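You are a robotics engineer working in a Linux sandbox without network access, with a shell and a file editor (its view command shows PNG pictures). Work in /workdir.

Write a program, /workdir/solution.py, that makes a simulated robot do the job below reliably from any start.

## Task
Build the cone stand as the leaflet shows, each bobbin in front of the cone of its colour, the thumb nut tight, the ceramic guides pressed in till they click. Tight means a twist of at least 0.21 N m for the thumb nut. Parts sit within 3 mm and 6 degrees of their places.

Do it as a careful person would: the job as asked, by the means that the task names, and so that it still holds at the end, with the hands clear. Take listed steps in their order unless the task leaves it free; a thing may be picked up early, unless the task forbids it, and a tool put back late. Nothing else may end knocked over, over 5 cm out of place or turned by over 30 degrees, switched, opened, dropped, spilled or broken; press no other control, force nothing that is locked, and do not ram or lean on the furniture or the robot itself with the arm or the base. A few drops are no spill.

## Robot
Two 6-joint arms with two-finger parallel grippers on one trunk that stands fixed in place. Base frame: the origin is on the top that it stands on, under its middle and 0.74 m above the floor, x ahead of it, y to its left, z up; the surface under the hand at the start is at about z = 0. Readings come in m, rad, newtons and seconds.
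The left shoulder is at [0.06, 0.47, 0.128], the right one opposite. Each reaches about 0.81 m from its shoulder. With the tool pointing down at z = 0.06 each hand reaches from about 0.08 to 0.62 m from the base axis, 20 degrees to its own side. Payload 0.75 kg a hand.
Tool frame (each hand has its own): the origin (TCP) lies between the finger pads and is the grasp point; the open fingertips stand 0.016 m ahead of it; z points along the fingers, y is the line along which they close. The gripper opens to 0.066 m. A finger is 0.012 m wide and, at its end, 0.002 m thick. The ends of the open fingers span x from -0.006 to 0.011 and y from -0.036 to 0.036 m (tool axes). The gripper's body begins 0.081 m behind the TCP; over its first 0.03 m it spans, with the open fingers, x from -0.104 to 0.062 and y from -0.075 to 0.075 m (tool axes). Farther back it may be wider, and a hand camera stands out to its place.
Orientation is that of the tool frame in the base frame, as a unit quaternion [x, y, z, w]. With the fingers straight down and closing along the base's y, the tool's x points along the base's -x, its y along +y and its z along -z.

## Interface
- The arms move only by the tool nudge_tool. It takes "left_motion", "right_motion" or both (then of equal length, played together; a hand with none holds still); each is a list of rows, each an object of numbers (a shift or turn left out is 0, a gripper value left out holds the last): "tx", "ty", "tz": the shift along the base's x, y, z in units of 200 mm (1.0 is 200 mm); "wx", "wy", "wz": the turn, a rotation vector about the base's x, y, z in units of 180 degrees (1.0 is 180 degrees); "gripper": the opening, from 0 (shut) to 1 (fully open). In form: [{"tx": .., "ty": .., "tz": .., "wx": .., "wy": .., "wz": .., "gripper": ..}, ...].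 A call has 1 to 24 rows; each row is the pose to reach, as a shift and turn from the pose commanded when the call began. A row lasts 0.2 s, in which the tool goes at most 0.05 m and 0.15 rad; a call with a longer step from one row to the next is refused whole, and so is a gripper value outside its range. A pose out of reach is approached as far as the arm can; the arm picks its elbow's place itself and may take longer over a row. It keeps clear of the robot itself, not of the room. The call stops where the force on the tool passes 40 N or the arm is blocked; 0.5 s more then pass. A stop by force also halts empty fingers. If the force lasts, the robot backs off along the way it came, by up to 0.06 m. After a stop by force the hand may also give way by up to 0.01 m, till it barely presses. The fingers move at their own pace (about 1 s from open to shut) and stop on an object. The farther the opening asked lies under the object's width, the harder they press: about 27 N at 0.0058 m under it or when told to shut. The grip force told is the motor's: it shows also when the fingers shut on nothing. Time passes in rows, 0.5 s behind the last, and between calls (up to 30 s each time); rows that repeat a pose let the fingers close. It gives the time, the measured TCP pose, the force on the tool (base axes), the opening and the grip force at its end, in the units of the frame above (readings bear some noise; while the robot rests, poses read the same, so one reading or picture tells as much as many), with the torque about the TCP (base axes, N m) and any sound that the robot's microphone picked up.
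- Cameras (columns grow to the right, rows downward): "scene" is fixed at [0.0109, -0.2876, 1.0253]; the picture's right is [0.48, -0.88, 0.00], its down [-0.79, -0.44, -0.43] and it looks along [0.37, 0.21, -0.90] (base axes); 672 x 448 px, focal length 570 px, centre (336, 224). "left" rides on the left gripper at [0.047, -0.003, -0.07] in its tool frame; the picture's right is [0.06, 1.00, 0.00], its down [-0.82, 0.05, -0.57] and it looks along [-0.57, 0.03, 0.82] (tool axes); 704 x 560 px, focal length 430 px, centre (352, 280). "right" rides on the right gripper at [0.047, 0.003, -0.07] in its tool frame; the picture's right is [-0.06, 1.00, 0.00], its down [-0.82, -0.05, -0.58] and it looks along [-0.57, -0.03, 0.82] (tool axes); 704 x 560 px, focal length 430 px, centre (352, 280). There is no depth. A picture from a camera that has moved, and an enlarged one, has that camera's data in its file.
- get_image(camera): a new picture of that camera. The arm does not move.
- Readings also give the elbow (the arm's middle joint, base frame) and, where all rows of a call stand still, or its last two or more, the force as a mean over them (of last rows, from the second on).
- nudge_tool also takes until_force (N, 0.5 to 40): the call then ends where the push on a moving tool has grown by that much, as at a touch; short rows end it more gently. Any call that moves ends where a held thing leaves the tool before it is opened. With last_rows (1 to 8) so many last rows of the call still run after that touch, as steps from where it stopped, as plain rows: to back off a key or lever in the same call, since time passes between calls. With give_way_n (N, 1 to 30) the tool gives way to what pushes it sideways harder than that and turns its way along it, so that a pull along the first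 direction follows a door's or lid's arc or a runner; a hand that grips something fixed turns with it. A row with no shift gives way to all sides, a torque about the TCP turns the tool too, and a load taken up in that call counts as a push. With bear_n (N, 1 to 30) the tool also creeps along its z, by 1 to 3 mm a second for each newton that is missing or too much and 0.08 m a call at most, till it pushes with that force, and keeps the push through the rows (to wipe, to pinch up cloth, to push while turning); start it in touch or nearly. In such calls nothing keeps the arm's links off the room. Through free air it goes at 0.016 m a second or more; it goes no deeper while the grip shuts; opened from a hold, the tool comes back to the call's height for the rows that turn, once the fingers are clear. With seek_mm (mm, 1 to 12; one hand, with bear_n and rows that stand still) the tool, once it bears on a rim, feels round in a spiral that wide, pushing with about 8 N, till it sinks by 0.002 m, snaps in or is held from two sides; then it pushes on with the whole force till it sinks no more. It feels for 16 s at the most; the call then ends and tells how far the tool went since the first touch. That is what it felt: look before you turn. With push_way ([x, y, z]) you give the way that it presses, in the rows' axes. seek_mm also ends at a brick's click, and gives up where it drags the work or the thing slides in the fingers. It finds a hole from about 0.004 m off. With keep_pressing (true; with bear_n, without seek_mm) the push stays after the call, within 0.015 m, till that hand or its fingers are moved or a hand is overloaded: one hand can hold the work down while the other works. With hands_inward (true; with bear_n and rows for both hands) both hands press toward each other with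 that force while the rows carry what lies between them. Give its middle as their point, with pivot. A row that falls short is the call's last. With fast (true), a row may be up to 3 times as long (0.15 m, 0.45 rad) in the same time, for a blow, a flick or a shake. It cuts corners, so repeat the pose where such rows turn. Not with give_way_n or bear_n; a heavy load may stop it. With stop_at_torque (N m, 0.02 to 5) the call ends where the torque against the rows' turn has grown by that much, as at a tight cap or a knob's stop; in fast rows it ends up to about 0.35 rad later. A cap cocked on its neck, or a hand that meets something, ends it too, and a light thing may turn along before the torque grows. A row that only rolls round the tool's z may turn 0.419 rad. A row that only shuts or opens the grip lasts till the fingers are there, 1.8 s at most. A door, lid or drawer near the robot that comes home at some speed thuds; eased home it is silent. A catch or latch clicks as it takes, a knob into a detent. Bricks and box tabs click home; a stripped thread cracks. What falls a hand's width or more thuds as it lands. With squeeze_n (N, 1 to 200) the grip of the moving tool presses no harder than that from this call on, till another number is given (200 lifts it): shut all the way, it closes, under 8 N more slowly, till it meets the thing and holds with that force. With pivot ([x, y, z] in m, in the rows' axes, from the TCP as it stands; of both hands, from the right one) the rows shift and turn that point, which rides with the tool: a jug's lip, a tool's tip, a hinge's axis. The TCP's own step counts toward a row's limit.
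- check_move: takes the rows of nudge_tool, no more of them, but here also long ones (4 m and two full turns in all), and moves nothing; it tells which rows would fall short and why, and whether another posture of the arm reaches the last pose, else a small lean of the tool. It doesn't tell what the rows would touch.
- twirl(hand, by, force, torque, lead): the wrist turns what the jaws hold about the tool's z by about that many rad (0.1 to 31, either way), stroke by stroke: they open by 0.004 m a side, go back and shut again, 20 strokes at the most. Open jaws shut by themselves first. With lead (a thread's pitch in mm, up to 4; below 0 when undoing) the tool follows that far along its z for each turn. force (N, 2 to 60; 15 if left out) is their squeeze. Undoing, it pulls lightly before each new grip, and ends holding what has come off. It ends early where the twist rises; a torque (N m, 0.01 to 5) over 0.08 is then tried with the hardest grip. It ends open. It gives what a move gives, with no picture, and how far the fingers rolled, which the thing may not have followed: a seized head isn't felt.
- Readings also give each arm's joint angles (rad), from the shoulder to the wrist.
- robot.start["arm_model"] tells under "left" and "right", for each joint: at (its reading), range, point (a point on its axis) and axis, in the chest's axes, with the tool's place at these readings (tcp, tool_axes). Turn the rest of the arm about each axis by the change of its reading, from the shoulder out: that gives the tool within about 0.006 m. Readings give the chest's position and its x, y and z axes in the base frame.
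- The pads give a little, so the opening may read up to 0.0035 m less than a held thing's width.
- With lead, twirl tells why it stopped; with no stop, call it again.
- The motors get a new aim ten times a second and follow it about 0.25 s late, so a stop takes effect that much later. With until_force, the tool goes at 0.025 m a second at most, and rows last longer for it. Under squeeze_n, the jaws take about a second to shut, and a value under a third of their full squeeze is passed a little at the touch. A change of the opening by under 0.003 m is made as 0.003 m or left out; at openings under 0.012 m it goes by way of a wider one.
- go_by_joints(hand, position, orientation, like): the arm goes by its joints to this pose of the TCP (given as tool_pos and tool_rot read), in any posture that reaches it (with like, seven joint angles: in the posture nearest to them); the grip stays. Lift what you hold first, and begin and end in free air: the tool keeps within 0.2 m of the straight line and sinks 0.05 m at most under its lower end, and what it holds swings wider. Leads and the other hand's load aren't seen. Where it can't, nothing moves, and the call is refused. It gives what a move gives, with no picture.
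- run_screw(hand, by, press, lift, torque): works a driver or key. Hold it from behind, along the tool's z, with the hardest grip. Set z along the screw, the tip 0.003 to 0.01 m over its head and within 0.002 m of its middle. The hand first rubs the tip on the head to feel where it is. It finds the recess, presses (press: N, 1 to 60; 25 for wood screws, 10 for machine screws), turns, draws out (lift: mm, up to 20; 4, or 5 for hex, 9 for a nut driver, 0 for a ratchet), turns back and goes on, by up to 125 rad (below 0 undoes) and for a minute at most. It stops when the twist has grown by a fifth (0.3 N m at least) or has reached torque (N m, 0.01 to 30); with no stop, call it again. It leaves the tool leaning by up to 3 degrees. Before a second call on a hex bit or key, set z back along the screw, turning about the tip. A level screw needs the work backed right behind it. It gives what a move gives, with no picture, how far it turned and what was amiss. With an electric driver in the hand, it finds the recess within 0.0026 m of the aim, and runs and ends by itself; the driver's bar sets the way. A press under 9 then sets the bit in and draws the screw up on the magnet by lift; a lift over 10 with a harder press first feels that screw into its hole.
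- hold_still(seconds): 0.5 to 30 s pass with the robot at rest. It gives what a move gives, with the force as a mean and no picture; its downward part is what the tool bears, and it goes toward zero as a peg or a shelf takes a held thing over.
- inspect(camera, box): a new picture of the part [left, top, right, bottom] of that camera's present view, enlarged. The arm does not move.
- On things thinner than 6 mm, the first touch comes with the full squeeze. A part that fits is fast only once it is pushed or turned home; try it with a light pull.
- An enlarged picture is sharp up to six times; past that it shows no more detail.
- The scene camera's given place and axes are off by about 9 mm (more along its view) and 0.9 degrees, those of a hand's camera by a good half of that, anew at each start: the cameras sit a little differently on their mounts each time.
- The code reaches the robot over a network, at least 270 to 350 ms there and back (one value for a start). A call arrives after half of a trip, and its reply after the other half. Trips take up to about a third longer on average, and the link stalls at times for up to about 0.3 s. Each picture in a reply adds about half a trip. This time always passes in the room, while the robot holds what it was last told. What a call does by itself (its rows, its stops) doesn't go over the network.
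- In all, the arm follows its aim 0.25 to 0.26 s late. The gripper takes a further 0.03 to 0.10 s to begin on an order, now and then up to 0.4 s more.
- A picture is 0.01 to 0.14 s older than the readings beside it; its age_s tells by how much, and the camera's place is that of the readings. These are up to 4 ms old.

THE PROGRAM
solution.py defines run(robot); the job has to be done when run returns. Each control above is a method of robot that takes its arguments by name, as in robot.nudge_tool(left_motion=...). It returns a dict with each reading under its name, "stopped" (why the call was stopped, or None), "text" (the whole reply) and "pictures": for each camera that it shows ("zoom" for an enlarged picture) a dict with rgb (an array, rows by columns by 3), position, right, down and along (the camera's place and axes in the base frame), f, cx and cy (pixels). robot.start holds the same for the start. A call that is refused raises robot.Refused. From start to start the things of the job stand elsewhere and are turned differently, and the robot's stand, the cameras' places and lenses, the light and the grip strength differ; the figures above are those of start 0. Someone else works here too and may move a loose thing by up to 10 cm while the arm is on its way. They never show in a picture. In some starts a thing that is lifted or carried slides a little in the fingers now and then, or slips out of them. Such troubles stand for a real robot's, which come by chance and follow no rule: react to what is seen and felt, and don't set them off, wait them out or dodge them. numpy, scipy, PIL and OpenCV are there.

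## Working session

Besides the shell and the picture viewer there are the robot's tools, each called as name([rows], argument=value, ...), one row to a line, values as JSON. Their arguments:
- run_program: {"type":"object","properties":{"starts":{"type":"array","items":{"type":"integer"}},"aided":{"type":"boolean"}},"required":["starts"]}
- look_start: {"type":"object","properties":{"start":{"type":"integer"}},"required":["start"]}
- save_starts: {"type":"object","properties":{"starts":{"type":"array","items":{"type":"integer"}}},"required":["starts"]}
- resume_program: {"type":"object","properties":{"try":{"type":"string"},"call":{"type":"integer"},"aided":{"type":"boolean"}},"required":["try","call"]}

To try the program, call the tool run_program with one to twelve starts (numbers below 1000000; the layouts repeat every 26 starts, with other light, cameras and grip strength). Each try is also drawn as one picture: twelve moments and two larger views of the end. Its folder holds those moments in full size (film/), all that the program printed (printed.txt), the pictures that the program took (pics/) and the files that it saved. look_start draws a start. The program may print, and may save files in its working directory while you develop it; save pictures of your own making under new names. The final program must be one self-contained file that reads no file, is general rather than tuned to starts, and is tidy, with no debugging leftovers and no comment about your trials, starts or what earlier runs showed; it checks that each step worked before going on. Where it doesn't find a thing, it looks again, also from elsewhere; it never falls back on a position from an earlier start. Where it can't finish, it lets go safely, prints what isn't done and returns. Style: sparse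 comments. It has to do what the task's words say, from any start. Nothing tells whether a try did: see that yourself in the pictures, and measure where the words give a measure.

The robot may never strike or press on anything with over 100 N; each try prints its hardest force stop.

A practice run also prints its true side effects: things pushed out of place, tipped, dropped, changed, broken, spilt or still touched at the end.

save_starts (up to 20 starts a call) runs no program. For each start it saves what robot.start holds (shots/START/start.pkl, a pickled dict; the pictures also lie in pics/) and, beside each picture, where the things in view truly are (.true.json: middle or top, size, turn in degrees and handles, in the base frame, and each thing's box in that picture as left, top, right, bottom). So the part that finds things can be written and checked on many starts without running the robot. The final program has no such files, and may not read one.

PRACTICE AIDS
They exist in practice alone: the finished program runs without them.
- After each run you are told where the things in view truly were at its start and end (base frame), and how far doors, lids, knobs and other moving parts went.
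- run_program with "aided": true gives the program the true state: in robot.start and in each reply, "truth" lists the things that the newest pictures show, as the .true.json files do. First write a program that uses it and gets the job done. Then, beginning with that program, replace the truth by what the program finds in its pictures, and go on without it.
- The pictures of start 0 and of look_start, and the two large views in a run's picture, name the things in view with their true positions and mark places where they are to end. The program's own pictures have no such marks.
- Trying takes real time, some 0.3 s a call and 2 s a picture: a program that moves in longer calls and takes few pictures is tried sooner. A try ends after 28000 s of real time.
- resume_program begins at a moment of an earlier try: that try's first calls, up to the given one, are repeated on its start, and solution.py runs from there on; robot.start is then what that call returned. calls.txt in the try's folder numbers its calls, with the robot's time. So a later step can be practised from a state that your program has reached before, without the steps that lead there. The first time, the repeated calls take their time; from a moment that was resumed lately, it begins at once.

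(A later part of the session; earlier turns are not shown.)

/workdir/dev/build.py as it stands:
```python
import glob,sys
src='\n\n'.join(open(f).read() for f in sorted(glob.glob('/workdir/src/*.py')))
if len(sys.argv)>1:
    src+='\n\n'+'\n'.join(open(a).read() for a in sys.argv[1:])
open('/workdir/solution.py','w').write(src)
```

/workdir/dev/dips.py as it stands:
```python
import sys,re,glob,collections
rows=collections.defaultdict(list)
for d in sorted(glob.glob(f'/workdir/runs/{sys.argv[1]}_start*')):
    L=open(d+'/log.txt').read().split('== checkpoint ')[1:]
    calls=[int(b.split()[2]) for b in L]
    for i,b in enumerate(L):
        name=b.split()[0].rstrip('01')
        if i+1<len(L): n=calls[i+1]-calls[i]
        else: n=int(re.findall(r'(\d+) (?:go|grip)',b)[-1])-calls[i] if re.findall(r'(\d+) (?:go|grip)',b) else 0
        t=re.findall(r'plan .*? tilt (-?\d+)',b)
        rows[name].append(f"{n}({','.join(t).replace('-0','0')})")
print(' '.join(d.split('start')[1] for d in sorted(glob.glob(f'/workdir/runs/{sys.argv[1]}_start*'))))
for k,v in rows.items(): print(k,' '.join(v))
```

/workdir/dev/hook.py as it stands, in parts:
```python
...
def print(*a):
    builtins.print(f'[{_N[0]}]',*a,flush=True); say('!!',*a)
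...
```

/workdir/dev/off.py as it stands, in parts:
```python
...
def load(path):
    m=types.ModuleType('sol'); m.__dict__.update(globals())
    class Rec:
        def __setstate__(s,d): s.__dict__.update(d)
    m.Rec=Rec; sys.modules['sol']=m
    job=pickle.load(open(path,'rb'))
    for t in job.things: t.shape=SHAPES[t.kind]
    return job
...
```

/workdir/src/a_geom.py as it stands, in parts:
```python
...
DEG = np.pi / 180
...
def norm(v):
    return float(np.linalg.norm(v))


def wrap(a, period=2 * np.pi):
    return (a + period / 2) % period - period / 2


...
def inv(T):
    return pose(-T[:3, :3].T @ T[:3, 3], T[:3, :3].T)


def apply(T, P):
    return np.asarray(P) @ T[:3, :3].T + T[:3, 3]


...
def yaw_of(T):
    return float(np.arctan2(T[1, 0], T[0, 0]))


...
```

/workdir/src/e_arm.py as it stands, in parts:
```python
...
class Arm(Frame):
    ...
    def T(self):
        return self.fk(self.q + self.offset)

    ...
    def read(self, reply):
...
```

View /workdir/runs/031_start139/film.png

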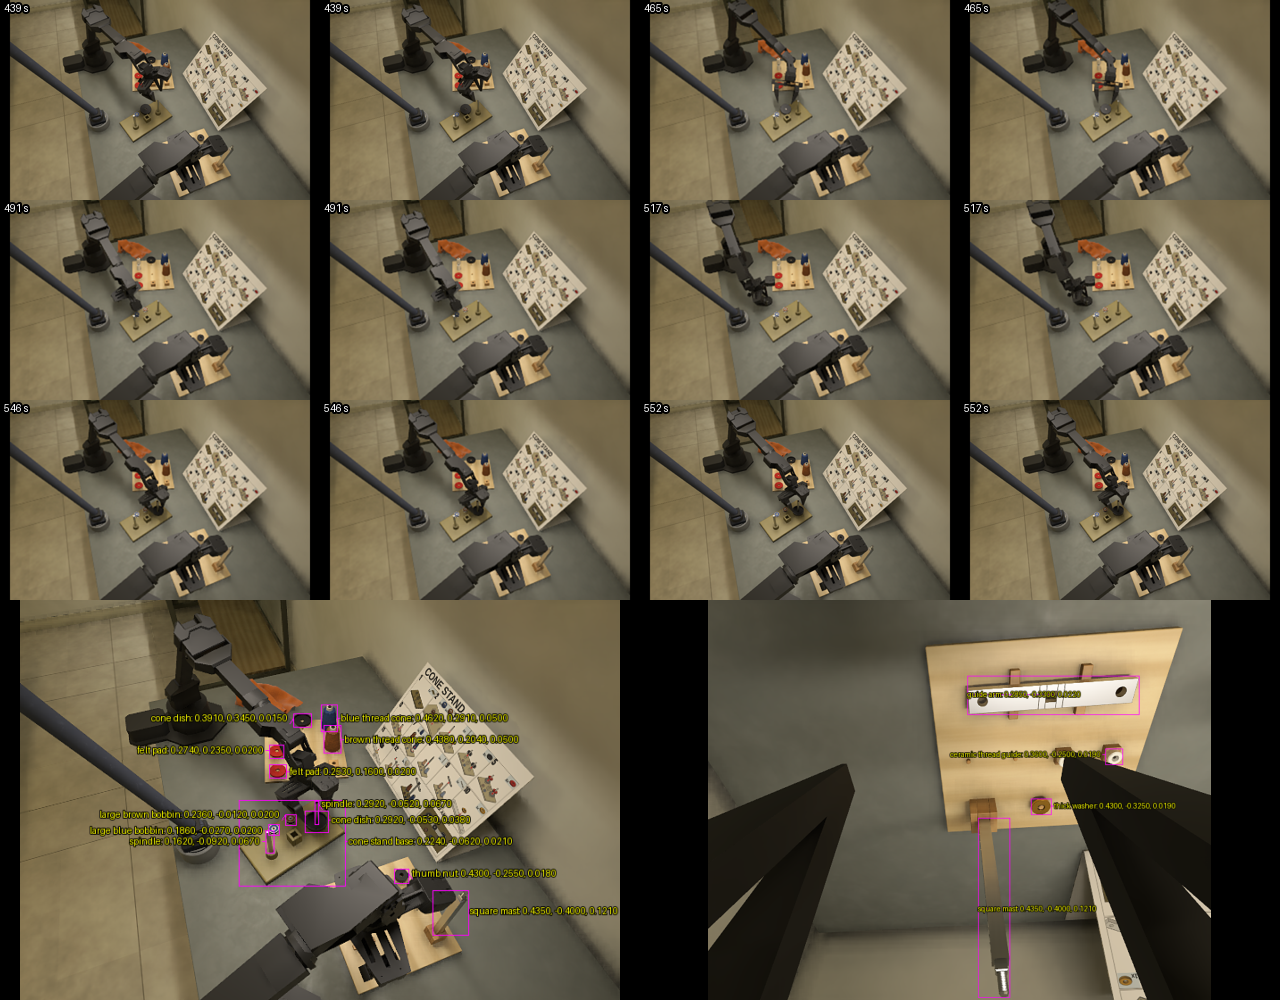

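```bash
cd /workdir; python3 dev/build.py dev/hook.py; rm -rf src_032; cp -r src src_032; df -h /workdir | tail -1; du -sh runs
```

```text
/dev/vda        252G  6.5G   75G   8% /
4.9G	runs
```

run_program(starts=[179,181,173,165,163,178,172,177,158,162,168,157])

```text
start 179: the program ran to its end; ended at 1386 s after 687 calls; force stops 0; side effects: none; picture: runs/032_start179/film.png
truly, at the start (base frame, m): cone stand base middle [0.314, -0.057, 0.021], turned -46.0 degrees; square mast middle [0.435, -0.4, 0.121], turned -90.0 degrees; spindle middle [0.355, 0.14, 0.062], turned 90.0 degrees; cone dish middle [0.355, 0.315, 0.015], turned 90.0 degrees; felt pad middle [0.273, 0.212, 0.02], turned 90.0 degrees; cone holder middle [0.277, 0.335, 0.027], turned 90.0 degrees; brown thread cone middle [0.44, 0.225, 0.05], turned 90.0 degrees; large brown bobbin middle [0.36, -0.415, 0.015], turned 90.0 degrees; spindle middle [0.435, 0.14, 0.062], turned 90.0 degrees; cone dish middle [0.355, 0.225, 0.015], turned 90.0 degrees; felt pad middle [0.273, 0.134, 0.02], turned 90.0 degrees; cone holder middle [0.258, 0.275, 0.027], turned -38.0 degrees; blue thread cone middle [0.44, 0.315, 0.05], turned 90.0 degrees; large blue bobbin middle [0.36, -0.36, 0.015], turned 90.0 degrees; guide arm middle [0.285, -0.33, 0.022], turned -90.0 degrees; thick washer middle [0.43, -0.325, 0.019], turned 90.0 degrees
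truly, at the end (base frame, m): cone stand base middle [0.229, -0.077, 0.021], turned -3.0 degrees; square mast middle [0.23, -0.067, 0.126], turned -2.0 degrees; cone dish middle [0.298, -0.07, 0.037], turned 152.0 degrees; brown thread cone middle [0.164, -0.063, 0.083], turned 54.0 degrees; large brown bobbin middle [0.201, -0.121, 0.02], turned -174.0 degrees; spindle middle [0.298, -0.07, 0.067], turned 68.0 degrees; cone dish middle [0.163, -0.063, 0.037], turned 2.0 degrees; blue thread cone middle [0.298, -0.071, 0.083], turned 103.0 degrees; large blue bobbin middle [0.253, -0.123, 0.02], turned 136.0 degrees; guide arm middle [0.229, -0.067, 0.218], turned 176.0 degrees; thick washer middle [0.229, -0.067, 0.225], turned 67.0 degrees; thumb nut middle [0.23, -0.067, 0.236], turned 82.0 degrees; ceramic thread guide middle [0.297, -0.072, 0.224], turned 81.0 degrees; ceramic thread guide middle [0.162, -0.063, 0.224], turned 139.0 degrees; flannel middle [0.296, 0.495, 0.021], its own corners [[0.317, 0.484, 0.001], [0.221, 0.517, 0.001], [0.352, 0.422, 0.029], [0.426, 0.438, 0.005]], 25% lying open; mast parts board middle [0.351, -0.332, 0.02], turned -90.0 degrees
[563] twist 0.32
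[643] the guide does not go in; trying again
[673] skew -1.6
[682] skew -1.1
[684] skew -1.0
[686] skew -0.8
[687] The cone stand is built.

start 181: the program ran to its end; ended at 1446 s after 680 calls; force stops 0; side effects: none; picture: runs/032_start181/film.png
truly, at the start (base frame, m): cone stand base middle [0.385, -0.152, 0.021], turned -175.0 degrees; square mast middle [0.433, -0.504, 0.121], turned -87.0 degrees; spindle middle [0.348, 0.049, 0.062], turned 87.0 degrees; cone dish middle [0.357, 0.224, 0.015], turned 87.0 degrees; felt pad middle [0.27, 0.126, 0.02], turned 87.0 degrees; cone holder middle [0.29, 0.232, 0.027], turned -101.0 degrees; brown thread cone middle [0.437, 0.129, 0.05], turned 87.0 degrees; large brown bobbin middle [0.358, -0.522, 0.015], turned 93.0 degrees; spindle middle [0.427, 0.045, 0.062], turned 87.0 degrees; cone dish middle [0.352, 0.134, 0.015], turned 87.0 degrees; felt pad middle [0.265, 0.048, 0.02], turned 87.0 degrees; cone holder middle [0.277, 0.191, 0.027], turned 87.0 degrees; blue thread cone middle [0.442, 0.219, 0.05], turned 87.0 degrees; large blue bobbin middle [0.356, -0.467, 0.015], turned 93.0 degrees; guide arm middle [0.279, -0.441, 0.022], turned -87.0 degrees; thick washer middle [0.424, -0.429, 0.019], turned 93.0 degrees
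truly, at the end (base frame, m): cone stand base middle [0.221, -0.061, 0.021], turned 175.0 degrees; square mast middle [0.22, -0.071, 0.126], turned -5.0 degrees; cone dish middle [0.152, -0.067, 0.037], turned -4.0 degrees; cone holder middle [0.152, -0.067, 0.06], turned 170.0 degrees; brown thread cone middle [0.289, -0.077, 0.083], turned 22.0 degrees; large brown bobbin middle [0.25, -0.018, 0.02], turned -174.0 degrees; spindle middle [0.152, -0.066, 0.067], turned 55.0 degrees; cone dish middle [0.287, -0.077, 0.037], turned -11.0 degrees; felt pad middle [0.288, -0.077, 0.039], turned 32.0 degrees; cone holder middle [0.287, -0.076, 0.06], turned 106.0 degrees; blue thread cone middle [0.153, -0.067, 0.083], turned -3.0 degrees; large blue bobbin middle [0.198, -0.015, 0.02], turned 154.0 degrees; guide arm middle [0.22, -0.071, 0.218], turned 171.0 degrees; thumb nut middle [0.22, -0.071, 0.236], turned 97.0 degrees; ceramic thread guide middle [0.153, -0.061, 0.224], turned 153.0 degrees; ceramic thread guide middle [0.287, -0.081, 0.224], turned 57.0 degrees
[551] twist 0.28
[639] skew -4.6
[648] skew -3.0
[657] skew -4.0
[667] skew -4.2
[675] >> nudge_tool stopped in row 2 (right hand): the held thing left the tool; the commanded  None
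[679] skew -3.9
[680] The cone stand is built.

start 173: the program ran to its end; ended at 1437 s after 698 calls; force stops 0; side effects: none; picture: runs/032_start173/film.png
truly, at the start (base frame, m): cone stand base middle [0.313, -0.063, 0.021], turned -54.0 degrees; square mast middle [0.435, -0.4, 0.121], turned -90.0 degrees; spindle middle [0.355, 0.14, 0.062], turned 90.0 degrees; cone dish middle [0.355, 0.315, 0.015], turned 90.0 degrees; felt pad middle [0.273, 0.212, 0.02], turned 90.0 degrees; cone holder middle [0.277, 0.335, 0.027], turned 90.0 degrees; brown thread cone middle [0.44, 0.225, 0.05], turned 90.0 degrees; large brown bobbin middle [0.36, -0.415, 0.015], turned 90.0 degrees; spindle middle [0.435, 0.14, 0.062], turned 90.0 degrees; cone dish middle [0.355, 0.225, 0.015], turned 90.0 degrees; felt pad middle [0.273, 0.134, 0.02], turned 90.0 degrees; cone holder middle [0.296, 0.284, 0.027], turned 109.0 degrees; blue thread cone middle [0.44, 0.315, 0.05], turned 90.0 degrees; large blue bobbin middle [0.36, -0.36, 0.015], turned 90.0 degrees; guide arm middle [0.285, -0.33, 0.022], turned -90.0 degrees; thick washer middle [0.43, -0.325, 0.019], turned 90.0 degrees
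truly, at the end (base frame, m): cone stand base middle [0.206, -0.064, 0.021], turned -55.0 degrees; square mast middle [0.214, -0.058, 0.126], turned -55.0 degrees; cone dish middle [0.254, -0.113, 0.037], turned 112.0 degrees; felt pad middle [0.254, -0.114, 0.039], turned 1.0 degrees; cone holder middle [0.254, -0.114, 0.06], turned 97.0 degrees; brown thread cone middle [0.176, -0.003, 0.083], turned 41.0 degrees; large brown bobbin middle [0.155, -0.069, 0.02], turned -171.0 degrees; spindle middle [0.253, -0.114, 0.067], turned 23.0 degrees; cone dish middle [0.175, -0.003, 0.037], turned 47.0 degrees; cone holder middle [0.176, -0.002, 0.06], turned 67.0 degrees; blue thread cone middle [0.253, -0.114, 0.083], turned 90.0 degrees; large blue bobbin middle [0.184, -0.112, 0.02], turned 142.0 degrees; guide arm middle [0.214, -0.058, 0.218], turned -58.0 degrees; thick washer middle [0.215, -0.058, 0.225], turned -172.0 degrees; thumb nut middle [0.214, -0.058, 0.236], turned 91.0 degrees; ceramic thread guide middle [0.25, -0.116, 0.224], turned -44.0 degrees
[533] twist 0.30
[651] skew -3.3
[661] skew -3.0
[673] skew -3.6
[681] skew -3.2
[693] skew -3.1
[695] skew -3.1
[697] skew -3.1
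[698] Not done: a ceramic guide has not clicked home

start 165: the program ran to its end; ended at 1235 s after 614 calls; force stops 0; side effects: none; picture: runs/032_start165/film.png
truly, at the start (base frame, m): cone stand base middle [0.342, -0.068, 0.021], turned -92.0 degrees; square mast middle [0.435, -0.4, 0.121], turned -90.0 degrees; spindle middle [0.335, 0.144, 0.062], turned 75.0 degrees; cone dish middle [0.391, 0.345, 0.015], turned 173.0 degrees; felt pad middle [0.274, 0.234, 0.02], turned 75.0 degrees; cone holder middle [0.31, 0.352, 0.027], turned 75.0 degrees; brown thread cone middle [0.439, 0.204, 0.05], turned 75.0 degrees; large brown bobbin middle [0.36, -0.415, 0.015], turned 90.0 degrees; spindle middle [0.412, 0.123, 0.062], turned 75.0 degrees; cone dish middle [0.357, 0.226, 0.015], turned 75.0 degrees; felt pad middle [0.254, 0.159, 0.02], turned 75.0 degrees; cone holder middle [0.295, 0.297, 0.027], turned 75.0 degrees; blue thread cone middle [0.462, 0.291, 0.05], turned 75.0 degrees; large blue bobbin middle [0.374, -0.354, 0.015], turned 128.0 degrees; guide arm middle [0.285, -0.33, 0.022], turned -90.0 degrees; thick washer middle [0.43, -0.325, 0.019], turned 90.0 degrees
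truly, at the end (base frame, m): cone stand base middle [0.204, -0.044, 0.021], turned -134.0 degrees; square mast middle [0.211, -0.051, 0.126], turned -42.0 degrees; cone dish middle [0.165, -0.099, 0.037], turned -178.0 degrees; felt pad middle [0.165, -0.1, 0.039], turned 109.0 degrees; brown thread cone middle [0.259, -0.002, 0.083], turned 48.0 degrees; large brown bobbin middle [0.19, 0.006, 0.02], turned -154.0 degrees; spindle middle [0.164, -0.1, 0.067], turned 62.0 degrees; cone dish middle [0.259, -0.002, 0.037], turned 40.0 degrees; blue thread cone middle [0.165, -0.1, 0.083], turned -40.0 degrees; large blue bobbin middle [0.154, -0.032, 0.02], turned 100.0 degrees; guide arm middle [0.211, -0.051, 0.218], turned -134.0 degrees; thick washer middle [0.212, -0.052, 0.225], turned 121.0 degrees; thumb nut middle [0.211, -0.051, 0.236], turned 126.0 degrees; ceramic thread guide middle [0.164, -0.1, 0.224], turned 124.0 degrees; ceramic thread guide middle [0.259, -0.003, 0.224], turned -172.0 degrees; flannel middle [0.296, 0.495, 0.021], its own corners [[0.317, 0.485, 0.001], [0.221, 0.517, 0.001], [0.352, 0.422, 0.029], [0.426, 0.438, 0.005]], 25% lying open
[531] twist 0.27
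[596] the guide sits 3 mm off its place; trying again
[601] skew -2.0
[611] skew -0.6
[613] skew -0.3
[614] The cone stand is built.

start 163: the program ran to its end; ended at 1988 s after 904 calls; force stops 0; side effects: none; picture: runs/032_start163/film.png
truly, at the start (base frame, m): cone stand base middle [0.341, -0.158, 0.021], turned 93.0 degrees; square mast middle [0.422, -0.505, 0.121], turned -94.0 degrees; spindle middle [0.355, 0.04, 0.062], turned 90.0 degrees; cone dish middle [0.355, 0.215, 0.015], turned 90.0 degrees; felt pad middle [0.273, 0.112, 0.02], turned 90.0 degrees; cone holder middle [0.251, 0.252, 0.027], turned 26.0 degrees; brown thread cone middle [0.44, 0.125, 0.05], turned 90.0 degrees; large brown bobbin middle [0.346, -0.515, 0.015], turned 86.0 degrees; spindle middle [0.435, 0.04, 0.062], turned 90.0 degrees; cone dish middle [0.355, 0.125, 0.015], turned 90.0 degrees; felt pad middle [0.273, 0.034, 0.02], turned 90.0 degrees; cone holder middle [0.277, 0.178, 0.027], turned 90.0 degrees; blue thread cone middle [0.44, 0.215, 0.05], turned 90.0 degrees; large blue bobbin middle [0.334, -0.458, 0.015], turned -147.0 degrees; guide arm middle [0.277, -0.425, 0.022], turned -94.0 degrees; thick washer middle [0.422, -0.43, 0.019], turned 86.0 degrees
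truly, at the end (base frame, m): cone stand base middle [0.165, -0.06, 0.021], turned 100.0 degrees; square mast middle [0.155, -0.062, 0.126], turned 11.0 degrees; cone dish middle [0.144, 0.006, 0.037], turned 40.0 degrees; brown thread cone middle [0.167, -0.129, 0.083], turned 52.0 degrees; large brown bobbin middle [0.214, -0.078, 0.02], turned -145.0 degrees; spindle middle [0.144, 0.005, 0.067], turned -20.0 degrees; cone dish middle [0.167, -0.129, 0.037], turned 26.0 degrees; felt pad middle [0.167, -0.129, 0.039], turned 125.0 degrees; blue thread cone middle [0.144, 0.005, 0.083], turned 23.0 degrees; large blue bobbin middle [0.206, -0.027, 0.02], turned -89.0 degrees; guide arm middle [0.155, -0.062, 0.218], turned -81.0 degrees; thumb nut middle [0.155, -0.062, 0.236], turned 121.0 degrees; ceramic thread guide middle [0.145, 0.005, 0.224], turned -157.0 degrees; ceramic thread guide middle [0.165, -0.129, 0.224], turned 151.0 degrees; flannel middle [0.296, 0.395, 0.021], its own corners [[0.317, 0.384, 0.001], [0.221, 0.417, 0.001], [0.352, 0.322, 0.029], [0.426, 0.338, 0.005]], 25% lying open; mast parts board middle [0.344, -0.431, 0.02], turned -94.0 degrees
[111] >> nudge_tool stopped in row 6 (left hand): the held thing left the tool; the commanded p None
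[111] the spindle slipped in the fingers; trying again
[205] the spindle does not show where it should be; trying again
[212] the spindle does not show where it should be; trying again
[222] the spindle does not show where it should be; trying again
[232] the spindle does not show where it should be; trying again
[242] the spindle does not show where it should be; trying again
[255] the spindle does not show where it should be; trying again
[297] the spindle does not show where it should be; trying again
[303] the spindle does not show where it should be; trying again
[487] the cone does not show where it should be; trying again
[773] twist 0.34
[882] skew -2.6
[891] skew -1.4
[899] skew -1.1
[901] skew -1.1
[903] skew -1.1
[904] The cone stand is built.

start 178: the program ran to its end; ended at 1523 s after 726 calls; force stops 0; side effects: none; picture: runs/032_start178/film.png
truly, at the start (base frame, m): cone stand base middle [0.324, 0.0, 0.021], turned -162.0 degrees; square mast middle [0.438, -0.343, 0.121], turned -85.0 degrees; cone dish middle [0.355, 0.365, 0.015], turned 90.0 degrees; felt pad middle [0.273, 0.262, 0.02], turned 90.0 degrees; cone holder middle [0.203, 0.398, 0.011], turned 103.0 degrees; brown thread cone middle [0.44, 0.275, 0.05], turned 90.0 degrees; large brown bobbin middle [0.364, -0.364, 0.015], turned 95.0 degrees; spindle middle [0.435, 0.19, 0.062], turned 90.0 degrees; cone dish middle [0.355, 0.275, 0.015], turned 90.0 degrees; felt pad middle [0.273, 0.184, 0.02], turned 90.0 degrees; cone holder middle [0.291, 0.339, 0.027], turned 92.0 degrees; blue thread cone middle [0.44, 0.365, 0.05], turned 90.0 degrees; large blue bobbin middle [0.36, -0.309, 0.015], turned 95.0 degrees; guide arm middle [0.282,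 -0.286, 0.022], turned -85.0 degrees; thick washer middle [0.426, -0.268, 0.019], turned 95.0 degrees; thumb nut middle [0.431, -0.182, 0.018], turned 162.0 degrees
truly, at the end (base frame, m): cone stand base middle [0.223, -0.06, 0.021], turned -164.0 degrees; square mast middle [0.226, -0.07, 0.126], turned 16.0 degrees; cone dish middle [0.16, -0.088, 0.037], turned 86.0 degrees; brown thread cone middle [0.29, -0.052, 0.083], turned 2.0 degrees; spindle middle [0.16, -0.088, 0.067], turned 46.0 degrees; cone dish middle [0.291, -0.051, 0.037], turned -11.0 degrees; blue thread cone middle [0.16, -0.089, 0.083], turned 61.0 degrees; large blue bobbin middle [0.186, -0.023, 0.02], turned 146.0 degrees; guide arm middle [0.226, -0.07, 0.218], turned -167.0 degrees; thumb nut middle [0.226, -0.07, 0.236], turned 161.0 degrees; ceramic thread guide middle [0.159, -0.085, 0.224], turned -149.0 degrees; ceramic thread guide middle [0.292, -0.054, 0.224], turned -162.0 degrees; flannel middle [0.296, 0.545, 0.021], its own corners [[0.317, 0.534, 0.001], [0.221, 0.567, 0.001], [0.352, 0.472, 0.029], [0.426, 0.488, 0.005]], 25% lying open; mast parts board middle [0.35, -0.281, 0.02], turned -85.0 degrees; spindle parts board middle [0.353, 0.281, 0.016], turned -90.0 degrees
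[559] twist 0.35
[653] the guide does not go in; trying again
[682] skew -3.4
[694] skew -2.4
[703] skew -2.2
[711] skew -1.9
[723] skew -2.4
[723] skew -2.4
[725] skew -2.4
[726] The cone stand is built.

start 172: the program ran to its end; ended at 1272 s after 610 calls; force stops 0; side effects: none; picture: runs/032_start172/film.png
truly, at the start (base frame, m): cone stand base middle [0.319, -0.08, 0.021], turned -156.0 degrees; square mast middle [0.429, -0.402, 0.121], turned -87.0 degrees; spindle middle [0.33, 0.126, 0.062], turned 81.0 degrees; cone dish middle [0.358, 0.299, 0.015], turned 81.0 degrees; felt pad middle [0.26, 0.21, 0.02], turned 81.0 degrees; cone holder middle [0.268, 0.369, 0.022], turned 106.0 degrees; brown thread cone middle [0.427, 0.197, 0.05], turned 81.0 degrees; spindle middle [0.409, 0.114, 0.062], turned 81.0 degrees; cone dish middle [0.343, 0.21, 0.015], turned 81.0 degrees; felt pad middle [0.248, 0.133, 0.02], turned 81.0 degrees; cone holder middle [0.257, 0.277, 0.027], turned -132.0 degrees; blue thread cone middle [0.441, 0.286, 0.05], turned 81.0 degrees; large blue bobbin middle [0.336, -0.351, 0.015], turned 118.0 degrees; guide arm middle [0.276, -0.339, 0.022], turned -87.0 degrees; thick washer middle [0.421, -0.327, 0.019], turned 93.0 degrees; thumb nut middle [0.417, -0.257, 0.018], turned 93.0 degrees
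truly, at the end (base frame, m): cone stand base middle [0.223, -0.061, 0.021], turned -158.0 degrees; square mast middle [0.227, -0.07, 0.126], turned 22.0 degrees; cone dish middle [0.164, -0.096, 0.037], turned -48.0 degrees; felt pad middle [0.164, -0.095, 0.039], turned 116.0 degrees; brown thread cone middle [0.29, -0.045, 0.083], turned 7.0 degrees; large brown bobbin middle [0.23, -0.01, 0.02], turned -175.0 degrees; spindle middle [0.164, -0.096, 0.067], turned 42.0 degrees; cone dish middle [0.29, -0.044, 0.037], turned -7.0 degrees; cone holder middle [0.29, -0.044, 0.06], turned -84.0 degrees; blue thread cone middle [0.163, -0.096, 0.083], turned 62.0 degrees; large blue bobbin middle [0.182, -0.029, 0.02], turned 173.0 degrees; guide arm middle [0.227, -0.07, 0.218], turned -159.0 degrees; thumb nut middle [0.227, -0.07, 0.236], turned 85.0 degrees; ceramic thread guide middle [0.163, -0.094, 0.224], turned 155.0 degrees; ceramic thread guide middle [0.29, -0.045, 0.224], turned 117.0 degrees; flannel middle [0.296, 0.495, 0.021], its own corners [[0.317, 0.484, 0.001], [0.221, 0.517, 0.001], [0.352, 0.422, 0.029], [0.426, 0.438, 0.005]], 25% lying open
[523] twist 0.37
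[607] skew -1.1
[609] skew -1.0
[610] The cone stand is built.

start 177: the program ran to its end; ended at 1343 s after 626 calls; force stops 0; side effects: none; picture: runs/032_start177/film.png
truly, at the start (base frame, m): cone stand base middle [0.33, -0.055, 0.021], turned 112.0 degrees; square mast middle [0.44, -0.412, 0.121], turned -89.0 degrees; spindle middle [0.355, 0.14, 0.062], turned 90.0 degrees; cone dish middle [0.355, 0.315, 0.015], turned 90.0 degrees; felt pad middle [0.273, 0.212, 0.02], turned 90.0 degrees; cone holder middle [0.277, 0.335, 0.027], turned 90.0 degrees; brown thread cone middle [0.44, 0.225, 0.05], turned 90.0 degrees; large brown bobbin middle [0.374, -0.403, 0.015], turned 177.0 degrees; spindle middle [0.435, 0.14, 0.062], turned 90.0 degrees; cone dish middle [0.355, 0.225, 0.015], turned 90.0 degrees; felt pad middle [0.273, 0.134, 0.02], turned 90.0 degrees; cone holder middle [0.277, 0.278, 0.027], turned 90.0 degrees; blue thread cone middle [0.431, 0.354, 0.05], turned -158.0 degrees; large blue bobbin middle [0.377, -0.36, 0.015], turned 114.0 degrees; guide arm middle [0.288, -0.345, 0.022], turned -89.0 degrees; thick washer middle [0.433, -0.337, 0.019], turned 91.0 degrees
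truly, at the end (base frame, m): cone stand base middle [0.209, -0.046, 0.021], turned 118.0 degrees; square mast middle [0.2, -0.051, 0.126], turned -62.0 degrees; cone dish middle [0.168, 0.008, 0.037], turned 31.0 degrees; brown thread cone middle [0.233, -0.111, 0.083], turned 90.0 degrees; large brown bobbin middle [0.261, -0.048, 0.02], turned -71.0 degrees; spindle middle [0.168, 0.009, 0.067], turned 59.0 degrees; cone dish middle [0.232, -0.111, 0.037], turned -25.0 degrees; felt pad middle [0.232, -0.11, 0.039], turned 1.0 degrees; blue thread cone middle [0.168, 0.006, 0.083], turned 153.0 degrees; large blue bobbin middle [0.236, -0.002, 0.02], turned 169.0 degrees; guide arm middle [0.2, -0.051, 0.218], turned -66.0 degrees; thick washer middle [0.2, -0.051, 0.225], turned 148.0 degrees; thumb nut middle [0.2, -0.051, 0.236], turned 72.0 degrees; ceramic thread guide middle [0.172, 0.011, 0.224], turned 80.0 degrees; ceramic thread guide middle [0.228, -0.113, 0.224], turned 139.0 degrees; flannel middle [0.296, 0.495, 0.021], its own corners [[0.317, 0.484, 0.001], [0.221, 0.517, 0.001], [0.352, 0.422, 0.029], [0.426, 0.438, 0.005]], 25% lying open
[504] twist 0.39
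[586] skew -3.8
[595] skew -2.9
[603] skew -3.6
[611] skew -3.9
[623] skew -3.6
[625] skew -3.7
[626] The cone stand is built.

start 158: the program ran to its end; ended at 1464 s after 688 calls; force stops 2, the hardest at 40 N; side effects: none; picture: runs/032_start158/film.png
truly, at the start (base frame, m): cone stand base middle [0.367, -0.016, 0.021], turned 22.0 degrees; square mast middle [0.439, -0.385, 0.121], turned -96.0 degrees; spindle middle [0.355, 0.14, 0.062], turned 90.0 degrees; cone dish middle [0.355, 0.315, 0.015], turned 90.0 degrees; felt pad middle [0.273, 0.212, 0.02], turned 90.0 degrees; cone holder middle [0.274, 0.391, 0.011], turned -33.0 degrees; brown thread cone middle [0.44, 0.225, 0.05], turned 90.0 degrees; large brown bobbin middle [0.363, -0.392, 0.015], turned 84.0 degrees; spindle middle [0.435, 0.14, 0.062], turned 90.0 degrees; cone dish middle [0.355, 0.225, 0.015], turned 90.0 degrees; felt pad middle [0.273, 0.134, 0.02], turned 90.0 degrees; cone holder middle [0.277, 0.278, 0.027], turned 90.0 degrees; blue thread cone middle [0.44, 0.315, 0.05], turned 90.0 degrees; large blue bobbin middle [0.355, -0.324, 0.015], turned -10.0 degrees; guide arm middle [0.297, -0.3, 0.022], turned -96.0 degrees; thick washer middle [0.442, -0.31, 0.019], turned 84.0 degrees
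truly, at the end (base frame, m): cone stand base middle [0.223, -0.079, 0.021], turned 21.0 degrees; square mast middle [0.22, -0.07, 0.126], turned 23.0 degrees; cone dish middle [0.283, -0.045, 0.037], turned 111.0 degrees; cone holder middle [0.283, -0.045, 0.06], turned -127.0 degrees; brown thread cone middle [0.156, -0.095, 0.083], turned -5.0 degrees; large brown bobbin middle [0.215, -0.13, 0.02], turned 89.0 degrees; spindle middle [0.283, -0.045, 0.067], turned 82.0 degrees; cone dish middle [0.156, -0.094, 0.037], turned -11.0 degrees; blue thread cone middle [0.283, -0.046, 0.083], turned 16.0 degrees; large blue bobbin middle [0.264, -0.112, 0.02], turned 42.0 degrees; guide arm middle [0.22, -0.07, 0.218], turned -160.0 degrees; thick washer middle [0.22, -0.07, 0.225], turned 66.0 degrees; thumb nut middle [0.22, -0.07, 0.236], turned 18.0 degrees; ceramic thread guide middle [0.284, -0.046, 0.224], turned 113.0 degrees; ceramic thread guide middle [0.156, -0.093, 0.224], turned -155.0 degrees; flannel middle [0.297, 0.496, 0.018], its own corners [[0.316, 0.485, 0.001], [0.22, 0.516, 0.001], [0.352, 0.423, 0.024], [0.426, 0.439, 0.005]], 26% lying open
[239] the left arm cannot reach [ 0.283 -0.047  0.138]; trying again
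[241] the felt cannot be set down as it is held; trying again
[556] twist 0.33
[591] >> nudge_tool stopped in row 12 (right hand): the force on the tool passed its limit at 4 None
[606] >> nudge_tool stopped in row 10 (right hand): the force on the tool passed its limit at 4 None
[673] skew -2.7
[683] skew -0.3
[685] skew -0.5
[687] skew -0.5
[688] The cone stand is built.

start 162: the program ran to its end; ended at 1385 s after 677 calls; force stops 0; side effects: none; picture: runs/032_start162/film.png
truly, at the start (base frame, m): cone stand base middle [0.337, -0.045, 0.021], turned 20.0 degrees; square mast middle [0.449, -0.396, 0.121], turned -90.0 degrees; spindle middle [0.333, 0.124, 0.062], turned 83.0 degrees; cone dish middle [0.353, 0.298, 0.015], turned 83.0 degrees; felt pad middle [0.26, 0.205, 0.02], turned 83.0 degrees; cone holder middle [0.293, 0.371, 0.011], turned -5.0 degrees; brown thread cone middle [0.427, 0.199, 0.05], turned 83.0 degrees; large brown bobbin middle [0.374, -0.411, 0.015], turned 90.0 degrees; spindle middle [0.412, 0.115, 0.062], turned 83.0 degrees; cone dish middle [0.343, 0.209, 0.015], turned 83.0 degrees; felt pad middle [0.251, 0.128, 0.02], turned 83.0 degrees; cone holder middle [0.282, 0.302, 0.027], turned -102.0 degrees; blue thread cone middle [0.438, 0.288, 0.05], turned 83.0 degrees; large blue bobbin middle [0.363, -0.339, 0.015], turned 136.0 degrees; guide arm middle [0.298, -0.326, 0.022], turned -90.0 degrees; thick washer middle [0.443, -0.321, 0.019], turned 90.0 degrees
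truly, at the end (base frame, m): cone stand base middle [0.226, -0.08, 0.021], turned 19.0 degrees; square mast middle [0.223, -0.07, 0.126], turned 20.0 degrees; cone dish middle [0.287, -0.049, 0.037], turned -27.0 degrees; felt pad middle [0.287, -0.049, 0.039], turned 1.0 degrees; brown thread cone middle [0.159, -0.093, 0.083], turned -1.0 degrees; large brown bobbin middle [0.215, -0.131, 0.02], turned -174.0 degrees; spindle middle [0.287, -0.048, 0.067], turned 52.0 degrees; cone dish middle [0.158, -0.092, 0.037], turned -29.0 degrees; felt pad middle [0.159, -0.092, 0.039], turned 120.0 degrees; blue thread cone middle [0.287, -0.049, 0.083], turned 87.0 degrees; large blue bobbin middle [0.265, -0.114, 0.02], turned -165.0 degrees; guide arm middle [0.222, -0.07, 0.218], turned -161.0 degrees; thick washer middle [0.223, -0.069, 0.225], turned 145.0 degrees; thumb nut middle [0.223, -0.07, 0.236], turned 126.0 degrees; ceramic thread guide middle [0.287, -0.048, 0.224], turned 137.0 degrees; ceramic thread guide middle [0.158, -0.092, 0.224], turned -131.0 degrees
[538] twist 0.33
[549] the guide cannot be set down as it is held; trying again
[551] the guide cannot be set down as it is held; trying again
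[661] skew -1.9
[672] skew -0.2
[674] skew -0.2
[676] skew -0.2
[677] The cone stand is built.

start 168: the program ran to its end; ended at 1359 s after 655 calls; force stops 0; side effects: none; picture: runs/032_start168/film.png
truly, at the start (base frame, m): cone stand base middle [0.361, -0.199, 0.021], turned 173.0 degrees; square mast middle [0.449, -0.505, 0.121], turned -89.0 degrees; spindle middle [0.344, 0.042, 0.062], turned 84.0 degrees; cone dish middle [0.362, 0.216, 0.015], turned 84.0 degrees; felt pad middle [0.27, 0.122, 0.02], turned 84.0 degrees; cone holder middle [0.287, 0.244, 0.027], turned 84.0 degrees; brown thread cone middle [0.437, 0.118, 0.05], turned 84.0 degrees; large brown bobbin middle [0.374, -0.521, 0.015], turned 91.0 degrees; spindle middle [0.423, 0.034, 0.062], turned 84.0 degrees; cone dish middle [0.353, 0.127, 0.015], turned 84.0 degrees; felt pad middle [0.261, 0.045, 0.02], turned 84.0 degrees; cone holder middle [0.281, 0.187, 0.027], turned 84.0 degrees; blue thread cone middle [0.463, 0.24, 0.05], turned -138.0 degrees; large blue bobbin middle [0.373, -0.466, 0.015], turned 91.0 degrees; guide arm middle [0.298, -0.437, 0.022], turned -89.0 degrees; thick washer middle [0.443, -0.43, 0.019], turned 91.0 degrees
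truly, at the end (base frame, m): cone stand base middle [0.224, -0.072, 0.021], turned 172.0 degrees; square mast middle [0.222, -0.082, 0.126], turned -6.0 degrees; cone dish middle [0.154, -0.072, 0.037], turned -4.0 degrees; brown thread cone middle [0.29, -0.092, 0.083], turned 22.0 degrees; spindle middle [0.155, -0.072, 0.067], turned 46.0 degrees; cone dish middle [0.289, -0.091, 0.037], turned -8.0 degrees; felt pad middle [0.289, -0.091, 0.039], turned 14.0 degrees; blue thread cone middle [0.156, -0.073, 0.083], turned -168.0 degrees; large blue bobbin middle [0.204, -0.024, 0.02], turned 155.0 degrees; guide arm middle [0.222, -0.082, 0.218], turned 172.0 degrees; thumb nut middle [0.222, -0.082, 0.236], turned 88.0 degrees; ceramic thread guide middle [0.155, -0.072, 0.224], turned 154.0 degrees; ceramic thread guide middle [0.289, -0.091, 0.224], turned 140.0 degrees; flannel middle [0.296, 0.395, 0.021], its own corners [[0.317, 0.385, 0.001], [0.221, 0.417, 0.001], [0.352, 0.322, 0.029], [0.426, 0.338, 0.005]], 25% lying open; mast parts board middle [0.365, -0.435, 0.02], turned -89.0 degrees; spindle parts board middle [0.353, 0.133, 0.016], turned -96.0 degrees
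[135] the fingers do not get round the spindle; trying again
[570] twist 0.29
[643] skew -1.9
[652] skew 0.1
[654] skew 0.1
[655] The cone stand is built.

start 157: the program ran to its end; ended at 1579 s after 784 calls; force stops 0; side effects: none; picture: runs/032_start157/film.png
truly, at the start (base frame, m): cone stand base middle [0.346, -0.155, 0.021], turned -151.0 degrees; square mast middle [0.457, -0.477, 0.121], turned -85.0 degrees; spindle middle [0.353, 0.057, 0.062], turned 87.0 degrees; cone dish middle [0.361, 0.232, 0.015], turned 87.0 degrees; felt pad middle [0.274, 0.133, 0.02], turned 87.0 degrees; cone holder middle [0.284, 0.255, 0.027], turned 87.0 degrees; brown thread cone middle [0.442, 0.138, 0.05], turned 87.0 degrees; large brown bobbin middle [0.384, -0.498, 0.015], turned 95.0 degrees; spindle middle [0.433, 0.053, 0.062], turned 87.0 degrees; cone dish middle [0.357, 0.142, 0.015], turned 87.0 degrees; felt pad middle [0.271, 0.055, 0.02], turned 87.0 degrees; cone holder middle [0.417, 0.199, 0.027], turned 3.0 degrees; blue thread cone middle [0.466, 0.261, 0.05], turned -20.0 degrees; large blue bobbin middle [0.379, -0.443, 0.015], turned 95.0 degrees; guide arm middle [0.302, -0.42, 0.022], turned -85.0 degrees; thick washer middle [0.446, -0.403, 0.019], turned 95.0 degrees
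truly, at the end (base frame, m): cone stand base middle [0.219, -0.058, 0.021], turned 178.0 degrees; square mast middle [0.219, -0.068, 0.126], turned 0.0 degrees; cone dish middle [0.151, -0.065, 0.037], turned -24.0 degrees; felt pad middle [0.151, -0.065, 0.039], turned 122.0 degrees; brown thread cone middle [0.286, -0.07, 0.083], turned -139.0 degrees; large brown bobbin middle [0.247, -0.014, 0.02], turned 96.0 degrees; spindle middle [0.151, -0.065, 0.067], turned 55.0 degrees; cone dish middle [0.287, -0.07, 0.037], turned 11.0 degrees; felt pad middle [0.287, -0.07, 0.039], turned 34.0 degrees; blue thread cone middle [0.151, -0.065, 0.083], turned -101.0 degrees; large blue bobbin middle [0.195, -0.012, 0.02], turned 150.0 degrees; guide arm middle [0.219, -0.068, 0.218], turned 177.0 degrees; thick washer middle [0.219, -0.067, 0.225], turned 157.0 degrees; thumb nut middle [0.219, -0.068, 0.236], turned 95.0 degrees; ceramic thread guide middle [0.151, -0.064, 0.224], turned 162.0 degrees; ceramic thread guide middle [0.287, -0.071, 0.224], turned 143.0 degrees
[314] >> nudge_tool stopped in row 5 (left hand): the held thing left the tool; the commanded p None
[314] the cone slipped in the fingers; trying again
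[386] the cone sits 2 mm off its place; trying again
[423] the cone sits 2 mm off its place; trying again
[438] >> nudge_tool stopped in row 6 (left hand): the held thing left the tool; the commanded p None
[438] the cone slipped in the fingers; trying again
[477] the cone sits 2 mm off its place; trying again
[670] twist 0.34
[762] skew -2.9
[771] skew -1.6
[779] skew -0.8
[781] skew -0.8
[783] skew -0.8
[784] The cone stand is built.
```

```bash
cd /workdir; export OMP_NUM_THREADS=1; python3 dev/dips.py 032; cat > dev/skew.py <<'E'
exec(open('/workdir/dev/off.py').read())
for d in sorted(glob.glob(f'/workdir/runs/{sys.argv[1]}_*')):
    o=[]
    for n in ('washer0','nut0','guide0','guide1','square','end'):
        p=glob.glob(f'{d}/ck/*_{n}.pkl')
        if not p: continue
        J=load(p[0]); bar=J.placed['guide arm',0]; m=J.placed['mast',0]
        o.append('%s a%.1f m%.1f'%(n[:3],wrap(yaw_of(inv(J.base.T)@bar.T),np.pi)/DEG,wrap(yaw_of(inv(J.base.T)@m.T),np.pi/2)/DEG))
    c=[np.round(norm(apply(inv(J.placed['spindle',s].T),J.placed['cone',s].T[:3,3])[:2])*1e3,1) for s in (0,1) if ('cone',s) in J.placed]
    print(d[-3:],' | '.join(o),'cones',*c)
E
python3 dev/skew.py 032
```

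```text
157 158 162 163 165 168 172 173 177 178 179 181
base 18() 20() 17() 21() 21() 20() 20() 16() 20() 18() 35() 23()
bobbin 41(15) 23(0) 25(8) 21(0) 27(8) 22(0) 28(8) 22(0) 25(8) 24(0) 40(15) 38(0) 24(8) 21(0) 26(0) 23(8) 22(8) 27(8) 32(15) 25(0) 23(0) 21(0) 25(0) 25(8)
spindle 25(23) 23(15) 25(15) 24(15) 25(15) 35(15) 65(23,30) 170(-38,53,60,60,53,-68,23,23,38) 26(0) 25(23) 40(23,30) 21(23) 24(15) 23(15) 28(0) 27(30) 23(30) 22(0) 27(15) 24(15) 27(15) 45(23) 26(23) 22(15)
dish 25(23) 23(15) 21(23) 21(23) 25(23) 21(23) 24(30) 23(8) 22(8) 23(23) 26(30) 21(15) 21(23) 22(23) 24(0) 22(30) 24(30) 25(0) 23(23) 26(23) 23(15) 22(30) 22(30) 23(15)
felt 24(23) 22(15) 25(23) 69(23,15) 24(23) 22(23) 31(30) 24(0) 23(8) 21(23) 21(30) 21(15) 22(15) 21(23) 23(0) 24(30) 22(30) 22(0) 22(23) 24(23) 21(15) 21(23) 26(23) 21(15)
holder 25(23) 24(15) 25(23) 25(60) 21(23) 24(60) 26(60) 24(0) 21(8) 26(23) 25(30) 21(23) 21(23) 23(23) 22(0) 23(30) 21(30) 23(0) 27(23) 47(105,60) 27(15) 27(23) 22(30) 23(15)
cone 50(30,53) 155(15,23,23,38,38) 27(30) 24(30) 26(23) 37(23) 35(38,30) 26(23) 25(15) 30(30) 36(30) 28(23) 27(23) 25(23) 31(8) 30(30) 29(30) 23(8) 25(23) 29(23) 34(15) 32(30) 22(30) 31(23)
mast 26(0) 26(0) 32(0) 61(0) 41(0) 42(0) 37(0) 31(0) 28(0) 33(0) 40(0) 26(0)
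guidearm 22(8) 24(0) 26(8) 23(0) 26(8) 23(0) 23(8) 25(8) 27(8) 26(8) 23(0) 25(8)
washer 21(8) 24(0) 21(0) 24(0) 26(8) 21(0) 22(8) 23(8) 23(8) 21(8) 22(8) 21(0)
nut 94(0) 103(0) 107(0) 121(0) 102(0) 98(0) 117(0) 110(0) 93(0) 91(0) 96(0) 143(0)
guide 39(8) 51(0) 81(23) 34(8) 82(60,90,60) 39(8) 56(90,60) 51(15) 36(23) 32(0) 36(0) 35(0) 52(-45,15) 30(0) 85(15) 31(30) 30(0) 50(15) 32(8) 89(90,60) 35(0) 73(53) 55(90,60) 31(0)
square 23() 16() 17() 23() 14() 13() 4() 48() 41() 45() 15() 42()
end 0() 0() 0() 0() 0() 0() 0() 0() 0() 0() 0() 0()
157 was a-0.1 m0.1 | nut a-0.0 m-0.4 | gui a-3.4 m-1.7 | gui a-2.9 m-1.2 | squ a-2.8 m-1.0 | end a-0.8 m1.1 cones 0.8 0.6
158 was a-0.2 m-0.1 | nut a-0.2 m-0.2 | gui a-2.7 m-2.6 | gui a-2.6 m-0.3 | squ a-2.6 m-0.2 | end a-0.5 m1.8 cones 0.4 0.6
162 was a-0.0 m0.0 | nut a0.1 m-0.0 | gui a-2.1 m-2.1 | gui a-1.7 m-0.5 | squ a-1.7 m-0.2 | end a-0.2 m1.5 cones 1.1 0.7
163 was a-0.1 m-0.1 | nut a-0.1 m-0.1 | gui a-4.1 m-0.6 | gui a-2.8 m-0.8 | squ a-2.8 m-0.8 | end a-1.1 m1.7 cones 0.7 0.3
165 was a-0.2 m0.3 | nut a0.0 m0.4 | gui a-1.9 m2.5 | gui a-1.5 m3.1 | squ a-1.7 m1.4 | end a-0.3 m1.4 cones 0.7 0.7
168 was a0.0 m0.2 | nut a0.2 m0.4 | gui a-2.0 m-0.7 | gui a-1.9 m-0.4 | squ a-1.6 m-1.4 | end a0.1 m1.4 cones 0.9 0.9
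172 was a-0.2 m0.2 | nut a0.2 m0.4 | gui a-1.6 m-1.7 | gui a-1.7 m-1.3 | squ a-1.0 m-0.8 | end a-1.0 m-0.7 cones 0.7 0.4
173 was a-0.1 m-0.2 | nut a0.1 m-0.1 | gui a-4.2 m-1.9 | gui a-3.5 m-1.7 | squ a-3.6 m0.4 | end a-3.1 m-0.1 cones 1.0 0.1
177 was a0.5 m0.1 | nut a0.5 m0.3 | gui a-4.8 m-1.0 | gui a-4.4 m0.3 | squ a-3.8 m0.4 | end a-3.7 m-0.2 cones 1.1 1.2
178 was a-0.2 m0.3 | nut a-0.1 m0.2 | gui a-3.3 m-3.5 | gui a-3.2 m-2.5 | squ a-3.4 m0.0 | end a-2.4 m1.0 cones 0.9 0.7
179 was a-0.4 m-0.2 | nut a-0.4 m-0.3 | gui a-1.3 m-2.1 | gui a-1.5 m-1.0 | squ a-1.8 m-0.3 | end a-0.8 m0.3 cones 1.2 0.7
181 was a0.0 m0.0 | nut a0.1 m0.2 | gui a-6.3 m-3.3 | gui a-4.8 m-1.7 | squ a-4.2 m-0.9 | end a-3.9 m-0.1 cones 0.8 0.9
```

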